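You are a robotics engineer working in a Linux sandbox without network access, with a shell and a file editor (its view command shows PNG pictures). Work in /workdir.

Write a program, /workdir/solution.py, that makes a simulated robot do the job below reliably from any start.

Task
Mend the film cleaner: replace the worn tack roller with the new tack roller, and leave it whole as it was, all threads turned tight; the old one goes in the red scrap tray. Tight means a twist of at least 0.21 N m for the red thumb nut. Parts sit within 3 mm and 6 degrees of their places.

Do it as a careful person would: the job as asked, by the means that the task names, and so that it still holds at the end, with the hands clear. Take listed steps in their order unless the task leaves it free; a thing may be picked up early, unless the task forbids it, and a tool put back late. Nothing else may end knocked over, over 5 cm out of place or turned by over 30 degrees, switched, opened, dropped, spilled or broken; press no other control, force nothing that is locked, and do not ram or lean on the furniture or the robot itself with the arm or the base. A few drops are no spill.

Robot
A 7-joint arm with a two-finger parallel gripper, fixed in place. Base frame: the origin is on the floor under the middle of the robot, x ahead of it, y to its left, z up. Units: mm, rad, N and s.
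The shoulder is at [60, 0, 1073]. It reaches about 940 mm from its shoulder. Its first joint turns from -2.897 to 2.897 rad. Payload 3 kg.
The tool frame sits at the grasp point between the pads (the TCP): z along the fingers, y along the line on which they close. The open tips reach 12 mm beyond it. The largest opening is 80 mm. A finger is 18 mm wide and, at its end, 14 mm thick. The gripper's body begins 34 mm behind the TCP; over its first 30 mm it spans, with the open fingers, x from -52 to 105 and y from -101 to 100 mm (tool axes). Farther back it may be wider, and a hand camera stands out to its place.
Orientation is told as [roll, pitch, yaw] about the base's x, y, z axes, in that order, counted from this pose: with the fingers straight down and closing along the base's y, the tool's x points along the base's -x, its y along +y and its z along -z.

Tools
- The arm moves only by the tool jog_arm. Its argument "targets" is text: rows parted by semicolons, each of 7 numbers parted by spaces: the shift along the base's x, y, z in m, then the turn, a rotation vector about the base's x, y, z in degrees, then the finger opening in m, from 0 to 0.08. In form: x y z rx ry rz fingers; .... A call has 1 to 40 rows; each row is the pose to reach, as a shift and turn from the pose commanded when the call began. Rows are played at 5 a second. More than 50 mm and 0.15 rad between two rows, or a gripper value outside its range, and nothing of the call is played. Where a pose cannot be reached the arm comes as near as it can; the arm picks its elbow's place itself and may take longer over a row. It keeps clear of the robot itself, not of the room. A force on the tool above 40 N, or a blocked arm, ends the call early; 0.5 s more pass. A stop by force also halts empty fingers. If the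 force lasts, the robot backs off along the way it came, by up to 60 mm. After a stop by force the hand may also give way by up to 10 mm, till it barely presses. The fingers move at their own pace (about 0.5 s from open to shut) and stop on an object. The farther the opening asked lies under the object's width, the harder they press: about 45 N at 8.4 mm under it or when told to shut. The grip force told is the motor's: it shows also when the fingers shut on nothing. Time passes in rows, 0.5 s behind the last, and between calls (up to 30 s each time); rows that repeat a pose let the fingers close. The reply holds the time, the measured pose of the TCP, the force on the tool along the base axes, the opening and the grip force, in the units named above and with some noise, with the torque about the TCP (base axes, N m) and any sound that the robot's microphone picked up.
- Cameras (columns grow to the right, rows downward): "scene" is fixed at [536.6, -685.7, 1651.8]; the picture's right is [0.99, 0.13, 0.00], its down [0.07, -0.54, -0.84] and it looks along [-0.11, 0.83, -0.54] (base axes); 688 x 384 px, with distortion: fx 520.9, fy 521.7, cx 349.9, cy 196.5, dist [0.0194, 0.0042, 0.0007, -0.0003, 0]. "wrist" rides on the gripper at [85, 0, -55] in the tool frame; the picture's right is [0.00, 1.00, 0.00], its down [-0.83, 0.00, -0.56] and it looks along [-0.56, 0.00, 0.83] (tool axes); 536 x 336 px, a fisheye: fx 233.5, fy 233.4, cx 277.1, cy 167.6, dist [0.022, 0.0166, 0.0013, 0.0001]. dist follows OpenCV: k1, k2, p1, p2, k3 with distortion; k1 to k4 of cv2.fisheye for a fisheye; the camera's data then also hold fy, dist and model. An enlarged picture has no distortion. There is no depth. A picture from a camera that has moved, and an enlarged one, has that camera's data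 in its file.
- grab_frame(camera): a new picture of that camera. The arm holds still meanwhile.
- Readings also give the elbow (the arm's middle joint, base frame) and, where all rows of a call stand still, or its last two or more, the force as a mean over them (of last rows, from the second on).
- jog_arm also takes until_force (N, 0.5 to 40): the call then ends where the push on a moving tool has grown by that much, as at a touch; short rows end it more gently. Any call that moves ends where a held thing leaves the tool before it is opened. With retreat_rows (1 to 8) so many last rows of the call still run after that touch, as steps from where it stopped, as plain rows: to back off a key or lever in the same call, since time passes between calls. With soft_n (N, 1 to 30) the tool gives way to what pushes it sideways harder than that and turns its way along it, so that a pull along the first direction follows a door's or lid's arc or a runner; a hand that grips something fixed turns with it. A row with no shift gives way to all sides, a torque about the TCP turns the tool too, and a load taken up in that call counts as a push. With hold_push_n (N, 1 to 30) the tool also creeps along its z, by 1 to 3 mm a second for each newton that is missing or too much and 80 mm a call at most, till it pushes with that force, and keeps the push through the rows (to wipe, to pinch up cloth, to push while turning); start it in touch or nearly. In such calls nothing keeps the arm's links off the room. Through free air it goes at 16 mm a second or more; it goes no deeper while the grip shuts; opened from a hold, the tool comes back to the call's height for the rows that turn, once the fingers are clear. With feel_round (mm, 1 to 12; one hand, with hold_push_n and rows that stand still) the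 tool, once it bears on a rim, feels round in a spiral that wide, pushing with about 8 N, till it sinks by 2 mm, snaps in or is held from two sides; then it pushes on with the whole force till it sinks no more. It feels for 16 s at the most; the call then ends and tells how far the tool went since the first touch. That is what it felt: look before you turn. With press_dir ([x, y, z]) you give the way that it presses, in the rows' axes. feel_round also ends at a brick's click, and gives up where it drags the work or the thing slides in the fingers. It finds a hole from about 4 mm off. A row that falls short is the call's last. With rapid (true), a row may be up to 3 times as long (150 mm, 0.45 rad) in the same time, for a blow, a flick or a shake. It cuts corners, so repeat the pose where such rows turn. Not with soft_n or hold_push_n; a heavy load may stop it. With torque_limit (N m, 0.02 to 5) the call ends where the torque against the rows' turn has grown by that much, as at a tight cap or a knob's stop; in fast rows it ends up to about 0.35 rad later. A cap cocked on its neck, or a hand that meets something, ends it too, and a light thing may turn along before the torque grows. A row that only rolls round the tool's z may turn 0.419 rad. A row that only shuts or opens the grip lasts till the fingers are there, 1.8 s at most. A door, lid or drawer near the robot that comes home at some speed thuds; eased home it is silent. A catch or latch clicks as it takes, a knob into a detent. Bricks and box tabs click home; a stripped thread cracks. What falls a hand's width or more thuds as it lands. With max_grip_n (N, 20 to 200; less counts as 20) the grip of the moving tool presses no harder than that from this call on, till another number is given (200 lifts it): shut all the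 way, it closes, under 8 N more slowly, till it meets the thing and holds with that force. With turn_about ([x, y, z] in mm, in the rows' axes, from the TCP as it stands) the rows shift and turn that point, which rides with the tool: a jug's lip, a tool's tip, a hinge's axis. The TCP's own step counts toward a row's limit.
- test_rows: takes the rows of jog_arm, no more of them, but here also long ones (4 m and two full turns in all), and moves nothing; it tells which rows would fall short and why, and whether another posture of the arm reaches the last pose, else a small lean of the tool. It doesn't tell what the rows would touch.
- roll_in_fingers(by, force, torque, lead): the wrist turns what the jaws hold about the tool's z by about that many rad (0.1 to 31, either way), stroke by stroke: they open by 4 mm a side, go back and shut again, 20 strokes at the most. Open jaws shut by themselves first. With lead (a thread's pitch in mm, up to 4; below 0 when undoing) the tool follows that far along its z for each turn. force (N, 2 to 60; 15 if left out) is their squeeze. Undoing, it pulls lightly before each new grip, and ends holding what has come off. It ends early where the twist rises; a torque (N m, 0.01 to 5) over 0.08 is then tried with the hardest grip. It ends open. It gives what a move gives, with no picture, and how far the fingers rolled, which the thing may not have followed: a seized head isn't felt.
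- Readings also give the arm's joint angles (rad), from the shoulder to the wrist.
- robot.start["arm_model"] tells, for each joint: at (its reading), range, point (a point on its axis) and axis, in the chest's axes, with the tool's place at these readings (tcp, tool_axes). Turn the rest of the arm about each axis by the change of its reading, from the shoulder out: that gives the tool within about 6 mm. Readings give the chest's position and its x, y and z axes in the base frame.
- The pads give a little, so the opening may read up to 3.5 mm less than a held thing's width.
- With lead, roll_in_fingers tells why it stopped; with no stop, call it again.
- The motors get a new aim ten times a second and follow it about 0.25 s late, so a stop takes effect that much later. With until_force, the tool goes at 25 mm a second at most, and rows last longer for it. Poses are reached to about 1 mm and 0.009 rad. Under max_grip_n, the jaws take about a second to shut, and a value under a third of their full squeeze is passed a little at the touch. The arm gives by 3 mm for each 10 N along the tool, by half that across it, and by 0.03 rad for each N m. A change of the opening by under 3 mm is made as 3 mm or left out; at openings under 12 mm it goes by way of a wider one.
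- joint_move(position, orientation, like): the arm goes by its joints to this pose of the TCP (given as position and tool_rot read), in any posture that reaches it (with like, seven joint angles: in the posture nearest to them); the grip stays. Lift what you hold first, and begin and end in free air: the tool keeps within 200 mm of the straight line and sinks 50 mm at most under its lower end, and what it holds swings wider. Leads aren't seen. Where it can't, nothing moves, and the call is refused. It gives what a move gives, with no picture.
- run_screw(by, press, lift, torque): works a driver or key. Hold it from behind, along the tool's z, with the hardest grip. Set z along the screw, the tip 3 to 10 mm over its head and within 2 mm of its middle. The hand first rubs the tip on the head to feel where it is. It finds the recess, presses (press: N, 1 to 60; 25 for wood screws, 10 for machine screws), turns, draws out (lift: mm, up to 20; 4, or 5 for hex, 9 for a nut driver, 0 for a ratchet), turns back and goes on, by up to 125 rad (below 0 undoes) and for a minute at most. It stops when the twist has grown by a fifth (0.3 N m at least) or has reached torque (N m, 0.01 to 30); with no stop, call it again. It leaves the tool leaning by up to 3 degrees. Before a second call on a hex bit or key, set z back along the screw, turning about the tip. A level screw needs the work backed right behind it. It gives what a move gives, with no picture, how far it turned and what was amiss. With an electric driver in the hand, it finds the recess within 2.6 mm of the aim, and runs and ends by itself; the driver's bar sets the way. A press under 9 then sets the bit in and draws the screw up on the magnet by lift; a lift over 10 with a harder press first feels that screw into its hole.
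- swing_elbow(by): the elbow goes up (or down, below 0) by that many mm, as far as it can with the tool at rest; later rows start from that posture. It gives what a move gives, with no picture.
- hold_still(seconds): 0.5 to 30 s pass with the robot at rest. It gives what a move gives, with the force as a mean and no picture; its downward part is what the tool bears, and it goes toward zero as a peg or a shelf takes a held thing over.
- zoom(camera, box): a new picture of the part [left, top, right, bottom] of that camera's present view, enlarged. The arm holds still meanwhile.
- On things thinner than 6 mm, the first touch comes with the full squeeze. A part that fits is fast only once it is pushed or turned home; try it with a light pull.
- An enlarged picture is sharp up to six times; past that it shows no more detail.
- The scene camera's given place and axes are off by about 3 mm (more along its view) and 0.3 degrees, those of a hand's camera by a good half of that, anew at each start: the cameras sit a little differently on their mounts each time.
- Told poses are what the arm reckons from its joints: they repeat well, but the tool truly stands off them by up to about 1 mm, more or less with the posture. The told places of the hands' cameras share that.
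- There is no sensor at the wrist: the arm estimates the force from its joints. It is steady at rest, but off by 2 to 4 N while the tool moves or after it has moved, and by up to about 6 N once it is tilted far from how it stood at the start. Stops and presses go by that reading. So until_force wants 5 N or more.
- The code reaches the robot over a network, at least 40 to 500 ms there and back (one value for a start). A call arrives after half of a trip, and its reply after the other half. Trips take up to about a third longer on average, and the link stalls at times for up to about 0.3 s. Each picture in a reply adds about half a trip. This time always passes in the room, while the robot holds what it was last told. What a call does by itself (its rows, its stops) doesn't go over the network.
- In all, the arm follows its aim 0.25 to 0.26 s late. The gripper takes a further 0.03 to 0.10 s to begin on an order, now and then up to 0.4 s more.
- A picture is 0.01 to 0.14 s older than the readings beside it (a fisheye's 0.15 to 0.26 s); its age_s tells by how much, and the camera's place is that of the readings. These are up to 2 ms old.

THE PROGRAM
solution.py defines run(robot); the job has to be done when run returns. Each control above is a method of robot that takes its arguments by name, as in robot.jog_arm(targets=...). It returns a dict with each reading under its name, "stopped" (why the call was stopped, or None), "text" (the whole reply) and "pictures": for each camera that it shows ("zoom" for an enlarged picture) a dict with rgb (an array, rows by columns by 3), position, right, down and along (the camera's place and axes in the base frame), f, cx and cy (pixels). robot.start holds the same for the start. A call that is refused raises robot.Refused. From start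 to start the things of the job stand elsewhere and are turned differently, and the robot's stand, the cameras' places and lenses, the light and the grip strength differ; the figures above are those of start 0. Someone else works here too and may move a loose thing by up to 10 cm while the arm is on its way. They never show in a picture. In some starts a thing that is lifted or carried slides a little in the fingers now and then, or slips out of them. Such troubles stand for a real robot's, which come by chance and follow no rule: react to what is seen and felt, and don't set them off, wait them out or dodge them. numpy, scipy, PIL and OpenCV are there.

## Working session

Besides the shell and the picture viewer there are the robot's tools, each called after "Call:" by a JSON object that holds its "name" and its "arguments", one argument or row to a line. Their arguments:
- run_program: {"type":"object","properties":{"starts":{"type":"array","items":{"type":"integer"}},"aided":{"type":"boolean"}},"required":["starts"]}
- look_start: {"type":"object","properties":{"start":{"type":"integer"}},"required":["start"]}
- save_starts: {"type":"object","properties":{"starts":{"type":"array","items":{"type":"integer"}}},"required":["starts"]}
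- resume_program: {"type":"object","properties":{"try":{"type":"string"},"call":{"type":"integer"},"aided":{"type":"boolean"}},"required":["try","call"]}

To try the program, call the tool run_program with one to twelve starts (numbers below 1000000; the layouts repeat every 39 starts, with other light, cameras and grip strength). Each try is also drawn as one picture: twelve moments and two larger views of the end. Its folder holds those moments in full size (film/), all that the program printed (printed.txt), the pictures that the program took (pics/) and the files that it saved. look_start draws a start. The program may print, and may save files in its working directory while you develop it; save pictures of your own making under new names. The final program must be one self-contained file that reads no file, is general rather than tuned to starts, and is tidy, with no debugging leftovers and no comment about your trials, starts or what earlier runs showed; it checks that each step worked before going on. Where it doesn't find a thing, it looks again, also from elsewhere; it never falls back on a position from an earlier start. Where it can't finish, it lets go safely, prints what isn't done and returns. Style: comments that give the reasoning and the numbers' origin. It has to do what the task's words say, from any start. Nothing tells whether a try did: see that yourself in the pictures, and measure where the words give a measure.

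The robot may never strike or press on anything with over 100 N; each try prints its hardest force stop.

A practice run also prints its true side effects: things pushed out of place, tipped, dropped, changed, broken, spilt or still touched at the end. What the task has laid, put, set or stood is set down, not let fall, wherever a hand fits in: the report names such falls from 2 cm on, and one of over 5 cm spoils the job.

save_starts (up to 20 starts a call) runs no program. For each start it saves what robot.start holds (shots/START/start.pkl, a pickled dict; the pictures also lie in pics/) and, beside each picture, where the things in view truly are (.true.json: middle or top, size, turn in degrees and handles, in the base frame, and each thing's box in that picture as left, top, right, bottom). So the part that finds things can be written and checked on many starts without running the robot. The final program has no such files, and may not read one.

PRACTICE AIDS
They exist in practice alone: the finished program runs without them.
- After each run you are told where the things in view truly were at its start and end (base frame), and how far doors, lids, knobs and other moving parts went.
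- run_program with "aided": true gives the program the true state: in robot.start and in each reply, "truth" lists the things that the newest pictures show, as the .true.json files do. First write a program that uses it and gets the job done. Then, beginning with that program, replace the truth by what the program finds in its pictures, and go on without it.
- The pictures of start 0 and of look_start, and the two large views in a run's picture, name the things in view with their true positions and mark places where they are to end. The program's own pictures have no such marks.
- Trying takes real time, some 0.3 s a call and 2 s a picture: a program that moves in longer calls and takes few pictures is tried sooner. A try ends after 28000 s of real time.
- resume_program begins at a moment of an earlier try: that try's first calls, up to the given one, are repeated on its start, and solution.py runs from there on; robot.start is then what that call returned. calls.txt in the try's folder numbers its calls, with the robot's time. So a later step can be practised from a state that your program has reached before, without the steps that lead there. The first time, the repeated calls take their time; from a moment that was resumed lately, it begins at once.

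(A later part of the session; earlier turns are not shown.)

```bash
cd /workdir && sed -n 283,316p src/f_job.py; cat src/e_plan.py
```

```text
            seen, share, _, _ = self.fit_lying(part, [arm.look()], pose)
            if share < FOUND or np.linalg.norm(place(seen) - place(pose)) > 5:
                continue
            arm.go(shift(*(off * 30)) @ seen @ hold)
            arm.settle(shift(*(off * 30)) @ seen @ hold, within=0.6)
            arm.creep(place(seen @ hold) - place(arm.pose), 2, 10)
            if np.linalg.norm(place(arm.pose) - place(seen @ hold)) > 3.5:
                raise Mishap(f"the fingers met something at the {part.name}")
            part.pose = seen
            self.close_on(part, seen)
            arm.creep(UP * 15, 2.5, 25)
            return
        raise Mishap(f"the {part.name} does not stay in one place")

    def lift_out(self, part):
        """Takes the bar or a roller straight up out of the machine."""
        arm, seat = self.arm, part.seat
        tool = seat @ WORK_GRIPS[part.kind]
        clear = moved(self.frame, (0, 0, STUD_TOP + part.half[2] + 10))[2] - seat[2, 3]
        arm.opening = part.width + 14
        self.travel(raised(tool, clear + 10))
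        arm.go(raised(tool, 32))
        arm.settle(raised(tool, 32), ends(part, inverse(WORK_GRIPS[part.kind])), 0.5)
        arm.creep(UP * (tool[2, 3] - arm.pose[2, 3]), 2, 10)
        if arm.pose[2, 3] > tool[2, 3] + 3:
            raise Mishap(f"the fingers met something at the {part.name}")
        self.close_on(part, seat)
        for force in (15, 30):
            if not arm.creep(UP * (tool[2, 3] + clear - arm.pose[2, 3]), 2, force):
                self.inspect()
                return
        part.seat = seat
        self.let_go()
        raise Mishap(f"the {part.name} sticks")
# ======================================================================================
# Planning: where the hand has room, how to grip, where to lay things and how to get there
# ======================================================================================

OPEN_BY = 22.0  # the jaws come down this much wider than the part
LET_GO_BY = 10.0  # and open this much to leave it


def grip(x, z, pitch=0.0, roll=0.0):
    """The tool's pose in a part's frame, its camera toward the part's +x."""
    return turn(x=roll * DEG) @ tool_at((x, 0, z), 0.0, pitch * DEG)


# The grips with which the parts go into the machine; the fingertips stay 2.5 mm over the table.
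# Bar: 30 mm off its middle, the camera looks straight down through a hole. Roller: pitched,
# the camera clears post and stud while the roller is in the lower seat, and sees a block.
WORK_GRIPS = {"nut": grip(0, 6), "bar": grip(30, 8.5), "roller": grip(3, 0, 13)}


# Near the table the hand can pitch only so far before its camera or its back touches.
PITCH_RANGE = -28, 45


def grips(part, rolls=(0, -8, 8, -15, 15, -20, 20)):
    """All grips on a part with their costs, the work grip first. The others are for tight or
    far places. Farther than 50 mm from its middle, a roller's weight turns it in the pads."""
    if part.kind == "roller":
        others = [(20 + abs(x) / 2 + 60 * (abs(x) > 50) + abs(pitch - 13) / 2 + abs(roll),
                   grip(x, min(abs(roll) / 2, 7.5), pitch, roll))
                  for x in (3, -25, 25, -50, 50, -63, 63) for pitch in (13, 0, 25, -12, 36, -24) for roll in rolls]
    elif part.kind == "bar":
        others = [(20 + abs(x) / 2 + abs(pitch), grip(x, 8.5 + abs(pitch) / 10, pitch))
                  for x in (0, -30, 30) for pitch in (0, 15, -15, 30)]
    else:
        others = nut_grips(tilt(part.pose))
    body = surface(hand_boxes(0)[4:7])
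    others = [(cost, pose) for cost, pose in others if box_distance(moved(pose, body), -part.half, part.half).min() > 3]
    return [(0.0, WORK_GRIPS[part.kind])] + sorted(others, key=lambda entry: entry[0])


def nut_grips(lean):
    """Grips on the head of a nut that leans so far. Those nearest to its axis cost least: the
    hand can then pitch the other way and leave the nut some 70 degrees more upright."""
    others = []
    for side, pitch in itertools.product((1, -1), (*PITCH_RANGE, -15, 0, 15, 30)):
        lying = nut_on_table(side * lean)
        x, _, z = moved(lying, NUT_HEAD.middle)
        hold = inverse(lying) @ grip(x, max(z + 5, 16.5), pitch)
        others.append((20 + abs(pitch_of(hold)) / DEG, hold))
    return others


def pitch_of(hold):
    return np.arctan2(hold[0, 2], -hold[2, 2])


def likenesses(part, pose):
    """The poses that look the same as this one."""
    return [pose @ turn(z=yaw * DEG) for yaw in range(0, 360, 30 if part.kind == "nut" else 180)]


class Bench:
    """A map of the table in the machine's frame."""

    def __init__(self, arm, frame, parts):
        self.arm, self.frame, self.parts = arm, frame, parts
        self.grid = cells((0, 0), (660, 420))
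        self.points = np.dstack([self.grid, np.zeros(self.grid.shape[:2])])
        self.clutter = np.zeros(self.grid.shape[:2])  # heights of what is neither machine nor part
        self.open_table = np.ones(self.grid.shape[:2], bool)
        self.floor = ~self.open_table

    def machine_screens(self):
        return [(self.frame, low, high) for low, high in MACHINE_BOXES]

    def loose(self, but=None):
        return [part for part in self.parts
                if part.pose is not None and part.seat is None and part not in (but, self.arm.held)]

    def learn(self, views):
        """Whatever is not bare table, machine or a known part is taken for an obstacle."""
        screens = self.machine_screens() + [(part.pose, -part.half - 3, part.half + 3) for part in self.loose()]
        top = TopView([view.behind(screens) for view in views], self.frame, self.grid, 0.0)
        # Specks and scratches are smaller than 15 x 15 mm.
        spots, _ = ndimage.label(top.bare() <= 0.5)
        bare = ((spots == 0) | (np.bincount(spots.ravel())[spots] < 25)) & top.seen
        stretches, _ = ndimage.label(ndimage.binary_opening(bare, iterations=3))
        table = stretches == 1 + np.argmax(np.bincount(stretches.ravel(), minlength=2)[1:])
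        # The machine stands square to the table; before the front edge there is only floor.
        edge = np.median(np.argmax(table[table.any(axis=1)], axis=1))
        self.floor[:, :int(edge)] = True
        self.open_table = table & ~self.floor
        # Fringes narrower than 15 mm are shade. An obstacle's height is not seen: it is taken
        # to rise as steeply as the instruction card does, up to the card's 270 mm.
        other = ndimage.binary_opening(top.seen & ~bare & ~self.floor, iterations=2)
        self.clutter = other * np.minimum(270, 15 + 2.5 * CELL * ndimage.distance_transform_edt(other))
        self.clutter[(self.terrain(20, clutter=False) > 0) & (self.clutter < 60)] = 0

    def distance(self, part, pose):
        """Each cell's distance from what a part covers of the table; below 0 under it."""
        flat = moved(inverse(level(place(pose), heading(pose))) @ self.frame, self.points)[..., :2]
        return box_distance(flat, -part.half[:2], part.half[:2])

    def terrain(self, margin, but=None, clutter=True):
        """Heights over the table of everything on it, widened by a margin."""
        heights = self.clutter * clutter
        for low, high in MACHINE_BOXES:
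            heights = np.maximum(heights, high[2] * (box_distance(self.grid, low[:2], high[:2]) <= 0))
        for part in self.loose(but):
            distance = self.distance(part, part.pose)
            top = moved(inverse(self.frame) @ part.pose, surface([(-part.half, part.half)], 300))[:, 2].max()
            # The tray's walls take up its outer 4 mm; its floor lies 26 mm under the rim.
            hollow = 26 * (distance < -4) * (part.kind == "tray")
            heights = np.maximum(heights, (top - hollow) * (distance <= 0))
        size = 2 * int(round(margin / CELL)) + 1
        return cv2.dilate(heights, cv2.getStructuringElement(cv2.MORPH_ELLIPSE, (size, size)))

    def lookup(self, values, points):
        """A map's values at points of the machine's frame."""
        index = np.round((points[..., :2] - self.grid[0, 0]) / CELL).astype(int)
        return values[tuple(np.moveaxis(index.clip(0, np.subtract(values.shape, 1)), -1, 0))]

    def headroom(self, terrain, pose, points):
        """How high the worst of a body's points stays over the terrain, at one pose or at many."""
        points = np.c_[points, np.ones(len(points))] @ np.swapaxes(inverse(self.frame) @ pose, -1, -2)
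        return (points[..., 2] - self.lookup(terrain, points)).min(axis=-1)

    def room_test(self, part, wider, margin, clutter=True, least=1.0):
        """A test of tool poses at a part: within reach, and with room for the opened hand."""
        arm, terrain, hand = self.arm, self.terrain(margin, part, clutter), surface(hand_boxes(part.width + wider))
        return lambda tool: (arm.reaches(tool) and arm.twist(tool) < 150 * DEG
                             and self.headroom(terrain, tool, hand) > least)

    def plan_pick(self, part, wanted):
        """The wanted or else the cheapest way to grip a part where it lies: its pose, the grip
        and the opening; or None.

        If room is short, the jaws open less, and then the obstacles that were only guessed
        from the table's colour are left out; the hand comes down feeling its way anyhow.
        """
        for wider, margin, clutter in ((OPEN_BY, 6, True), (LET_GO_BY, 3, True), (LET_GO_BY, 3, False)):
            fits = self.room_test(part, wider, margin, clutter)
            for _, hold in [(0.0, wanted)] + grips(part):
                poses = [pose for pose in likenesses(part, part.pose) if fits(pose @ hold)]
                if poses:
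                    return min(poses, key=lambda pose: self.arm.twist(pose @ hold)), hold, part.width + wider
        return None

    def plan_drag(self, part):
        """How to slide a part to where it can be gripped: the shut fingers' first pose and the way.

        Their tips press on its top, with 10 N for being 3 mm too deep; the pads hold on it
        better than it does on the table. Ways toward the robot come first.
        """
        arm, hand = self.arm, surface(hand_boxes(0))
        holds = [same @ hold for same in likenesses(part, part.pose) for _, hold in grips(part)]
        tools = [pose @ tool_at((0, 0, part.half[2] + 9), 90 * DEG)
                 for pose in likenesses(part, level(place(part.pose), heading(part.pose)))]
        tools = [tool for tool in tools if arm.reaches(tool) and arm.twist(tool) < 150 * DEG]
        tools.sort(key=lambda tool: -tool[:3, 0] @ arm.inward(tool))
        for clutter in (True, False):
            terrain, fits = self.terrain(3, part, clutter), self.room_test(part, OPEN_BY, 6, clutter)
            for far, tool in itertools.product((20, 35, 50, 70, 100), tools):
                way = shift(*(tool[:3, 0] * far))
                if (not np.any(((terrain > 0) | self.floor)[self.distance(part, way @ part.pose) < 5])
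                        and self.headroom(terrain, np.array([tool, way @ tool]), hand).min() > 1
                        and any(fits(way @ hold) for hold in holds)):
                    return tool, way
        raise Mishap(f"the hand has no room at the {part.name}")

    def plan_parking(self, part, hold, next_hold):
        """A bare place near the part where it can be laid with one grip and taken with the next."""
        lying = upright = shift(z=part.half[2])
        if part.kind == "nut":
            lying = nut_on_table(pitch_of(hold) - np.clip(pitch_of(hold), *np.multiply(PITCH_RANGE, DEG)))
        edge = ndimage.distance_transform_edt(self.open_table) * CELL
        near = np.full(edge.shape, np.inf)
        for other in self.loose(part):
            near = np.minimum(near, self.distance(other, other.pose))
        # Things lie 30 mm apart at least, for the fingers; more room, also from edges, is better.
        price = np.where((edge < 12) | (near < 30), np.inf, 4 * np.maximum(0, 45 - edge) + 2 * np.maximum(0, 70 - near))
        # Close to the robot the arm is cramped; far out, a part that is moved gets out of reach.
        away = np.linalg.norm(self.grid - moved(inverse(self.frame), self.arm.shoulder)[:2], axis=-1)
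        price += 2 * np.maximum(0, 350 - away) + np.maximum(0, away - 700)
        here = moved(inverse(self.frame), place(self.arm.pose))
        spots = self.points[::5, ::5].reshape(-1, 3)
        spots = spots[np.isfinite(self.lookup(price, spots)) & (spots[:, 1] < 60)]
        footprint = surface([(-part.half * (1, 1, 0), part.half * (1, 1, 0))], 12)
        options = []
        for yaw in (0, 180, 90, -90, 45, -45, 135, -135):
            under = spots[:, None] + moved(turn(z=yaw * DEG), footprint)
            costs = self.lookup(price, under).max(axis=1) + np.linalg.norm((spots - here)[:, :2], axis=1) / 3
            costs += 30 * (yaw % 180 != 0) + 60 * max(self.arm.twist(self.frame @ turn(z=yaw * DEG) @ lying @ hold), 1)
            options += [(cost, yaw, *spot[:2]) for cost, spot in zip(costs, spots) if cost < np.inf]
        fits = self.room_test(part, OPEN_BY, 12, least=-3)
        for _, yaw, x, y in sorted(options):
            spot = self.frame @ level((x, y, 0), yaw * DEG)
            if fits(spot @ lying @ hold) and any(fits(same @ next_hold) for same in likenesses(part, spot @ upright)):
                return spot @ lying
        raise Mishap(f"there is no free place for the {part.name}")

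    def plan_scrapping(self, part, tray, holds):
        """The cheapest pose for a roller in the tray, and the grip that brings it there.

        Inside, the tray is 220 x 100 mm, with its floor 11 mm under its middle. A roller that
        is rolled a little lands on its blocks' edges and settles when it is let go. Where the
        hand does not fit all the way down, up to 12 mm may be missing, at a high cost.
        """
        prices, poses, corners = [], [], surface([(-part.half, part.half)], 300)
        for x, y, skew, roll, yaw in itertools.product((0, -8, 8, -14, 14), (0, -9, 9, -18, 18), (0, -7, 7, -14, 14),
                                                       range(-30, 31, 6), (0, 180)):
            pose = level((x, y, 0), (yaw + skew) * DEG) @ turn(x=roll * DEG)
            if np.all(np.abs(moved(pose, corners)[:, :2]) < (106, 45)):
                prices.append(abs(x) + abs(y) / 3 + abs(skew) + 2 * abs(roll))
                poses.append(tray.pose @ raised(pose, -11 - moved(pose, corners)[:, 2].min()))
        arm, hand, options = self.arm, surface(hand_boxes(part.width + LET_GO_BY), 12), []
        for doubt, terrain in ((0, self.terrain(3, part)), (200, self.terrain(3, part, clutter=False))):
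            for price, hold in holds:
                if options and price + doubt > min(options)[0]:
                    break
                missing = np.maximum(-2 - self.headroom(terrain, np.array(poses) @ hold, hand), 0)
                costs = doubt + price + np.array(prices) + 15 * missing
                for k in np.argsort(costs):
                    pose = raised(poses[k], missing[k])
                    if missing[k] < 12 and arm.reaches(pose @ hold) and arm.twist(pose @ hold) < 155 * DEG:
                        options.append((costs[k], len(options), pose, hold))
                        break
        if not options:
            raise Mishap("the hand has no room at the tray")
        return min(options)[2:]

    def route(self, target):
        """Poses that lead to a target in free air: up, across and down.

        It goes across as low as leaves 20 mm of room, so that a part that slips does not fall
        far. Where that is high or out of reach, it goes round by a way nearer to the robot.
        """
        arm, start = self.arm, self.arm.pose
        body = surface(hand_boxes(max(arm.gap, arm.opening)), 12)
        if arm.held:
            body = np.vstack([body, moved(arm.grasp, surface([(-arm.held.half, arm.held.half)], 12))])
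        terrain, best = self.terrain(18), None

        def rows(corners):
            return corners[:1] + [row for a, b in zip(corners, corners[1:]) for row in arm.line(a, b, 20)]

        for pull in (0, 100, 200):
            inward = [shift(*(pull * arm.inward(pose))) @ pose for pose in (start, target)]
            corners = [start, *inward, target] if pull else [start, target]
            height = 20 - min(self.headroom(terrain, row, body) for row in rows([at_height(c, 0) for c in corners]))
            corners = [at_height(corner, max(height, corner[2, 3])) for corner in corners]
            cost = height + pull / 4 + 1000 * np.mean([not arm.reaches(row) for row in rows(corners)])
            if best is None or cost < best[0]:
                best = cost, corners + [target]
        return best[1]
```

```bash
cd /workdir && cat src/a_geometry.py src/b_parts.py src/d_arm.py
```

```text
"""Replaces the film cleaner's worn tack roller.

The worn roller lies lowest in two slotted posts, under the white adhesive roll and a bridge
bar that two thumb nuts hold down. So nuts, bar and roll come off and are laid on the table,
the worn roller goes into the tray, and the machine is built up again on the new one.

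Everything is placed by fitting the parts' outlines to the hand camera's pictures. Each step
is checked by the jaws' width, the force or a picture, and is started over when it has failed.
"""

import collections
import contextlib
import copy
import itertools

import cv2
import numpy as np
from scipy import ndimage
from scipy.optimize import least_squares
from scipy.spatial import ConvexHull
from scipy.spatial.transform import Rotation

# ======================================================================================
# Poses: 4 x 4 matrices, lengths in mm, angles in rad.
# ======================================================================================

UP = np.array([0.0, 0.0, 1.0])
DEG = np.pi / 180
# The tool's axes at tool_rot = 0, from the robot's description.
FINGERS_DOWN = np.diag([-1.0, 1.0, -1.0, 1.0])


def shift(x=0.0, y=0.0, z=0.0):
    pose = np.eye(4)
    pose[:3, 3] = x, y, z
    return pose


def turn(x=0.0, y=0.0, z=0.0):
    """The turn given by a rotation vector."""
    pose = np.eye(4)
    pose[:3, :3] = cv2.Rodrigues(np.array([x, y, z], float))[0]
    return pose


def nudge(step):
    """A small change of pose: three shifts, then a rotation vector."""
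    return shift(*step[:3]) @ turn(*step[3:])


def inverse(pose):
    return np.linalg.inv(pose)


def moved(pose, points):
    return np.asarray(points, float) @ pose[:3, :3].T + pose[:3, 3]


def place(pose):
    return pose[:3, 3].copy()


def rotvec(pose):
    return Rotation.from_matrix(pose[:3, :3]).as_rotvec()


def heading(pose):
    return np.arctan2(pose[1, 0], pose[0, 0])


def level(point, yaw=0.0):
    return shift(*point) @ turn(z=yaw)


def at_height(pose, z):
    return shift(z=z - pose[2, 3]) @ pose


def raised(pose, by):
    return shift(z=by) @ pose


def tilt(pose):
    """The angle between a pose's z and straight up."""
    return np.arccos(np.clip(pose[2, 2], -1, 1))


def unit(vectors):
    return vectors / np.maximum(np.linalg.norm(vectors, axis=-1, keepdims=True), 1e-9)


def box_distance(points, low, high):
    """Distance from points to a box along the axes; below 0 inside it."""
    out = np.maximum(np.asarray(low) - points, points - np.asarray(high))
    return np.linalg.norm(np.maximum(out, 0), axis=-1) + np.minimum(out.max(axis=-1), 0)


def box_between(eye, points, low, high):
    """Which of the points the box hides from the eye (the slab test)."""
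    way = points - eye
    way = np.where(np.abs(way) < 1e-9, 1e-9, way)
    a, b = (np.asarray(low) - eye) / way, (np.asarray(high) - eye) / way
    enter, leave = np.minimum(a, b).max(axis=-1), np.maximum(a, b).min(axis=-1)
    return (enter < leave) & (enter < 1) & (leave > 0)


# ======================================================================================
# The parts. Sizes are measured from pictures of them. A part's frame lies in its middle,
# x along its length, z up.
# ======================================================================================


class Solid:
    """A convex piece of a part, with the hue that sets it off. A hole is a flat disc.

    `cover` is a box inside it: what lies behind that is hidden for sure.
    """

    def __init__(self, corners, hue, hole=False):
        self.corners, self.hue, self.hole = corners, hue, hole
        self.middle = (corners.min(axis=0) + corners.max(axis=0)) / 2
        self.cover = corners.min(axis=0) + 1.2, corners.max(axis=0) - 1.2

    def shifted(self, *step):
        return Solid(self.corners + step, self.hue, self.hole)


def slab(half, rounding):
    """Corners of a box whose edges are rounded."""
    signs = np.array(list(itertools.product((-1, 1), repeat=3)))
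    arc = unit(np.array(list(itertools.product((0, 1), repeat=3))[1:], float))
    return (signs[:, None] * (np.subtract(half, rounding) + rounding * arc)).reshape(-1, 3)


def lathe(*rings):
    """Corners of a round body about z, from pairs of radius and height."""
    a = np.linspace(0, 2 * np.pi, 48, endpoint=False)
    return np.vstack([np.c_[r * np.cos(a), r * np.sin(a), np.full(48, z)] for r, z in rings])


def basin(*rims):
    """Corners of a tray, from each rim's half length, half width, corner radius and height."""
    rings = [(lathe((r, z)), (x - r, y - r, 0)) for x, y, r, z in rims]
    return np.vstack([ring + np.sign(ring + 1e-6) * half for ring, half in rings])


class Part:
    """A loose thing: its looks, and where it was last known to be (base frame).

    `marks` are its patches of colour seen from above, as colour, x, half length and half
    width. `width` is what the jaws read on it.
    """

    def __init__(self, name, kind, half, width, solids, marks):
        self.name, self.kind, self.half, self.width = name, kind, np.array(half, float), width
        self.solids, self.marks = solids, marks
        self.pose = None
        self.seat = None  # its place in the machine, while it is there
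        self.lost_at = None  # where it slipped from the fingers

    def looks(self, pose):
        """The solids that show at a pose: a nut's boss does only when the nut has tumbled."""
        return [NUT_HEAD, NUT_BOSS] if self.kind == "nut" and tilt(pose) > 30 * DEG else self.solids

    def bottom(self, pose):
        """The height of its lowest point at a pose."""
        solids = [NUT_HEAD, NUT_BOSS] if self.kind == "nut" else self.solids
        return min(moved(pose, solid.corners)[:, 2].min() for solid in solids)


def roller(name, colour, hue, block_hue="dark"):
    """A drum of 34 mm between two black bearing blocks of 36 x 36 x 12 mm."""
    drum = Solid(lathe((16.3, -74.8), (17, -74.1), (17, 74.1), (16.3, 74.8))[:, ::-1], hue)
    # The gaps at the drum's ends are as black as the blocks: no edge of a block shows there.
    drum.cover = (-79, -15.8, -15.8), (79, 15.8, 15.8)
    block = Solid(slab((6, 18, 18), 1.6), block_hue)
    return Part(name, "roller", (91, 18, 18), 33.5, [drum, block.shifted(-83, 0, 0), block.shifted(83, 0, 0)],
                [(colour, 0, 65, 13), ("dark", -84, 6, 15), ("dark", 84, 6, 15)])


# A nut's red head has 12 lobes of mean radius 14.65 mm. The brass boss lies under it.
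NUT_HEAD = Solid(lathe((13.25, -2.9), (14.65, -1.5), (14.65, 7.1), (13.25, 8.5)), "red")
NUT_BOSS = Solid(lathe((9, -8.5), (9, -2.9)), "yellow")


def thumb_nut(name):
    hole = Solid(lathe((4.1, 8.5)), "any", True)
    return Part(name, "nut", (15, 15, 8.5), 29.2, [NUT_HEAD, hole], [("red", 0, 11, 11)])


def nut_on_table(lean):
    """A nut's pose over a point of the table when it leans toward x: 0 upright, pi upside down."""
    pose = turn(y=lean)
    return raised(pose, -thumb_nut("").bottom(pose))


def bridge_bar():
    hole = Solid(lathe((5.1, 6)), "yellow", True)
    return Part("bridge bar", "bar", (130, 20, 6), 39.8,
                [Solid(slab((130, 20, 6), 1.1), "yellow"), hole.shifted(-STUD, 0, 0), hole.shifted(STUD, 0, 0)],
                [("yellow", 0, 128, 18)])


def scrap_tray():
    shell = Solid(basin((111, 51, 8, -15), (115, 55, 10, 13), (115, 55, 10, 15)), "red")
    return Part("scrap tray", "tray", (115, 55, 15), None, [shell], [("red", 0, 112, 52)])


# The machine's frame lies on the table under the middle of the rollers, x along them and y
# away from the robot. Heights of the parts' middles when they are in place:
TACK_SEAT, ROLL_SEAT, BAR_SEAT, NUT_SEAT = 61.0, 97.0, 121.8, 136.5
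STUD, STUD_TOP, POST_TOP = 112.0, 140.0, 115.5
THREAD_PITCH, THREAD_LENGTH = 1.25, 7.0  # the studs are M8; a nut runs 7 mm on them
# The top of the whole machine, by which it is found.
MACHINE_TOP = [bridge_bar().solids[0].shifted(0, 0, BAR_SEAT)] + [
    solid.shifted(x, 0, NUT_SEAT) for x in (-STUD, STUD) for solid in thumb_nut("").solids]
# Base with its lugs, feed plates, and the posts with all that goes between and onto them.
MACHINE_BOXES = [((-137, -77, 0), (137, 77, 26)), ((-155, -12, 0), (155, 12, 12)),
                 ((-77, -82, 0), (77, 82, 47)), ((-131, -33, 0), (131, 33, 146))]


# ======================================================================================
# The arm
# ======================================================================================


class Mishap(Exception):
    """A step did not work out."""


def hand_boxes(gap):
    """The hand as boxes in the tool frame: the four of the fingers first. From the robot's
    description and from pictures of it."""
    y = gap / 2
    return [((-9, y, -6), (9, y + 15, 12)), ((-9, -y - 15, -6), (9, -y, 12)),
            ((-11, y + 3, -37), (11, y + 26, -9)), ((-11, -y - 26, -37), (11, -y - 3, -9)),
            ((-20, -101, -113), (20, 101, -34)),  # body
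            ((-52, -17, -85), (-29, 17, -46)),  # the box on its back
            ((76, -13, -86), (110, 13, -50)),  # camera
            ((-50, -90, -250), (50, 60, -113))]  # flange, wrist and its knob


def surface(boxes, spacing=8.0):
    """Points on the faces of boxes."""
    points = []
    for low, high in boxes:
        spans = (np.linspace(a, b, int(np.ceil((b - a) / spacing)) + 1) for a, b in zip(low, high))
        grid = np.stack(np.meshgrid(*spans), axis=-1).reshape(-1, 3)
        points.append(grid[box_distance(grid, low, high) > -1e-6])
    return np.vstack(points)


def tool_at(point, yaw, pitch=0.0):
    """The hand above a point, its camera toward `yaw`. A pitch lifts the camera's side."""
    return level(point, yaw + np.pi) @ FINGERS_DOWN @ turn(y=pitch)


class Arm:
    def __init__(self, robot):
        self.robot = robot
        start = robot.start
        self.shoulder = start["chest position"] + np.dot(start["arm_model"]["point"][0], start["chest axes"])
        self.mount = MOUNT
        self.opening = 80.0  # the one asked for
        self.held = None  # the part in the jaws
        self.grasp = None  # its pose in the tool frame
        self.note(start)

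    def note(self, reply):
        self.reply = reply
        self.pose = shift(*reply["position"])
        self.pose[:3, :3] = Rotation.from_euler("xyz", reply["tool_rot"]).as_matrix() @ FINGERS_DOWN[:3, :3]
        self.gap = reply["finger_gap"]
        return reply

    def bearing(self, point):
        return np.arctan2(*(point - self.shoulder)[1::-1])

    def inward(self, pose):
        """The level direction from a pose toward the robot."""
        return unit((self.shoulder - place(pose)) * (1, 1, 0))

    def split(self, pose):
        """An orientation as the fingers' lean from straight down, the yaw, and the wrist's twist.

        The last joint turns 164 degrees each way from a yaw 45 degrees left of the arm's
        bearing; the yaw is counted on from there, so no move runs through the joint's end.
        """
        axis = np.cross(UP, -pose[:3, 2])
        lean = unit(axis) * np.arctan2(np.linalg.norm(axis), -pose[2, 2])
        middle = self.bearing(place(pose)) + 45 * DEG
        # With the elbow swung out the hand turns even farther; the joint's reading tells which way.
        as_now = np.allclose(pose[:3, :3], self.pose[:3, :3], atol=0.15)
        about = -45 * DEG - self.reply["joint angles"][6] if as_now else 0.0
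        twist = (heading(turn(*-lean) @ pose @ FINGERS_DOWN) - middle - about + np.pi) % (2 * np.pi) - np.pi + about
        return lean, middle + twist, twist

    def reaches(self, pose):
        """By the arm's model the wrist lies 207 mm behind the TCP and 88 mm to the side, and
        212 to 719 mm from the shoulder."""
        flange = place(pose) - 207 * pose[:3, 2] - self.shoulder
        wrist = flange - 88 * unit(flange - pose[:3, 2] * (flange @ pose[:3, 2]))
        return 230 < np.linalg.norm(wrist) < 709

    def twist(self, pose):
        """How far the last joint is from the middle of its range."""
        return abs(self.split(pose)[2])

    def raise_elbow(self):
        """The arm eases its last joint by swinging the elbow out, and may leave it there."""
        if abs(self.reply["joint angles"][2]) > 0.7 and self.twist(self.pose) < 120 * DEG:
            with contextlib.suppress(self.robot.Refused):
                self.note(self.robot.swing_elbow(by=100))
            self.feel_hold()

    def line(self, start, end, step=30.0):
        """Rows from one pose to another, starting and ending gently."""
        (lean0, yaw0, _), (lean1, yaw1, _) = self.split(start), self.split(end)
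        way = place(end) - place(start)
        count = max(np.linalg.norm(way) / step, (np.linalg.norm(lean1 - lean0) + abs(yaw1 - yaw0)) / 0.14)
        count = int(count * np.pi / 2) + 1
        shares = (1 - np.cos(np.pi * np.arange(1, count + 1) / count)) / 2
        return [shift(*(place(start) + way * s)) @ turn(*(lean0 + (lean1 - lean0) * s))
                @ turn(z=yaw0 + (yaw1 - yaw0) * s) @ FINGERS_DOWN for s in shares]

    def play(self, poses, **options):
        """Plays rows, counted from the measured pose. Gives why they were stopped, or None."""
        start = self.pose
        for first in range(0, len(poses), 40):
            rows = [(*(place(pose) - place(start)) / 1000, *rotvec(pose @ inverse(start)) / DEG, self.opening / 1000)
                    for pose in poses[first:first + 40]]
            targets = "; ".join(" ".join(f"{value:.6f}" for value in row) for row in rows)
            stopped = self.note(self.robot.jog_arm(targets=targets, **options))["stopped"]
            self.feel_hold()
            if stopped:
                return stopped
            start = poses[:first + 40][-1]
        return None

    def feel_hold(self):
        """The pads give up to 3.5 mm; jaws that are closer than that have lost the part."""
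        if self.held and self.gap < self.held.width - 5:
            part, self.held = self.held, None
            part.lost_at = self.pose @ self.grasp
            raise Mishap(f"the {part.name} is not in the fingers")

    def go(self, *targets, step=30.0):
        """Straight lines through free air."""
        rows = []
        for target in targets:
            rows += self.line(rows[-1] if rows else self.pose, target, step)
        if self.play(rows):
            raise Mishap("the arm met something on its way")
        if "out of reach" in self.reply["text"] and np.linalg.norm(place(self.pose) - place(targets[-1])) > 8:
            raise Mishap("the arm does not reach the place")

    def creep(self, way, step, force, sway=(0.0, 0.0), frame=np.eye(4)):
        """Moves in short rows until the push has grown by `force`; tells whether it has.

        With `sway` the hand swings that far along the frame's x and y meanwhile, slowly and
        out of step, so that a part that is a little off comes to its opening by and by.
        """
        count = int(np.ceil(np.linalg.norm(way) / step)) or 1
        rows = []
        for k in range(1, count + 1):
            swing = np.multiply(sway, np.sin(2 * np.pi * k / np.array([14, 10]))) * min(1, (count - k) / 3)
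            rows.append(shift(*(np.multiply(way, k / count) + frame[:3, :2] @ swing)) @ self.pose)
        return self.play(rows, until_force=force) is not None

    def settle(self, target, points=((0, 0, 0),), within=0.3):
        """Trims the pose until points of the tool frame stand over their places.

        The joints stick a little and then jump, so only about half of each error is taken.
        """
        for _ in range(10):
            miss = np.linalg.norm((moved(self.pose, points) - moved(target, points))[:, :2], axis=1).max()
            if miss < within:
                break
            error = inverse(self.pose) @ target
            self.play([self.pose @ nudge(0.55 * np.r_[place(error), rotvec(error)])] * 2)
        if miss > 3:
            raise Mishap("the arm does not come to the place")

    def fingers(self, opening):
        self.opening = min(opening, 80.0)
        self.play([self.pose] * 4)

    def roll(self, **how):
        reply = self.note(self.robot.roll_in_fingers(**how))
        self.opening = min(self.gap, 80.0)
        return reply

    def look(self):
        """A picture from the hand. It is up to 0.26 s old, so the arm first comes to rest.

        The camera's pose is reckoned from the tool's reading: then what is seen is in the
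        arm's own coordinates, and the error of the arm's reckoning drops out.
        """
        self.note(self.robot.hold_still(seconds=0.5))
        self.feel_hold()
        picture = self.robot.grab_frame(camera="wrist")["pictures"]["wrist"]
        margin = np.array([4, 0, 2])
        screens = [(self.pose, low - margin, high + margin) for low, high in hand_boxes(self.gap + 1)[:5]]
        return View(picture, self.pose @ self.mount, screens)

    def look_from_afar(self):
        return View(self.robot.grab_frame(camera="scene")["pictures"]["scene"])
```

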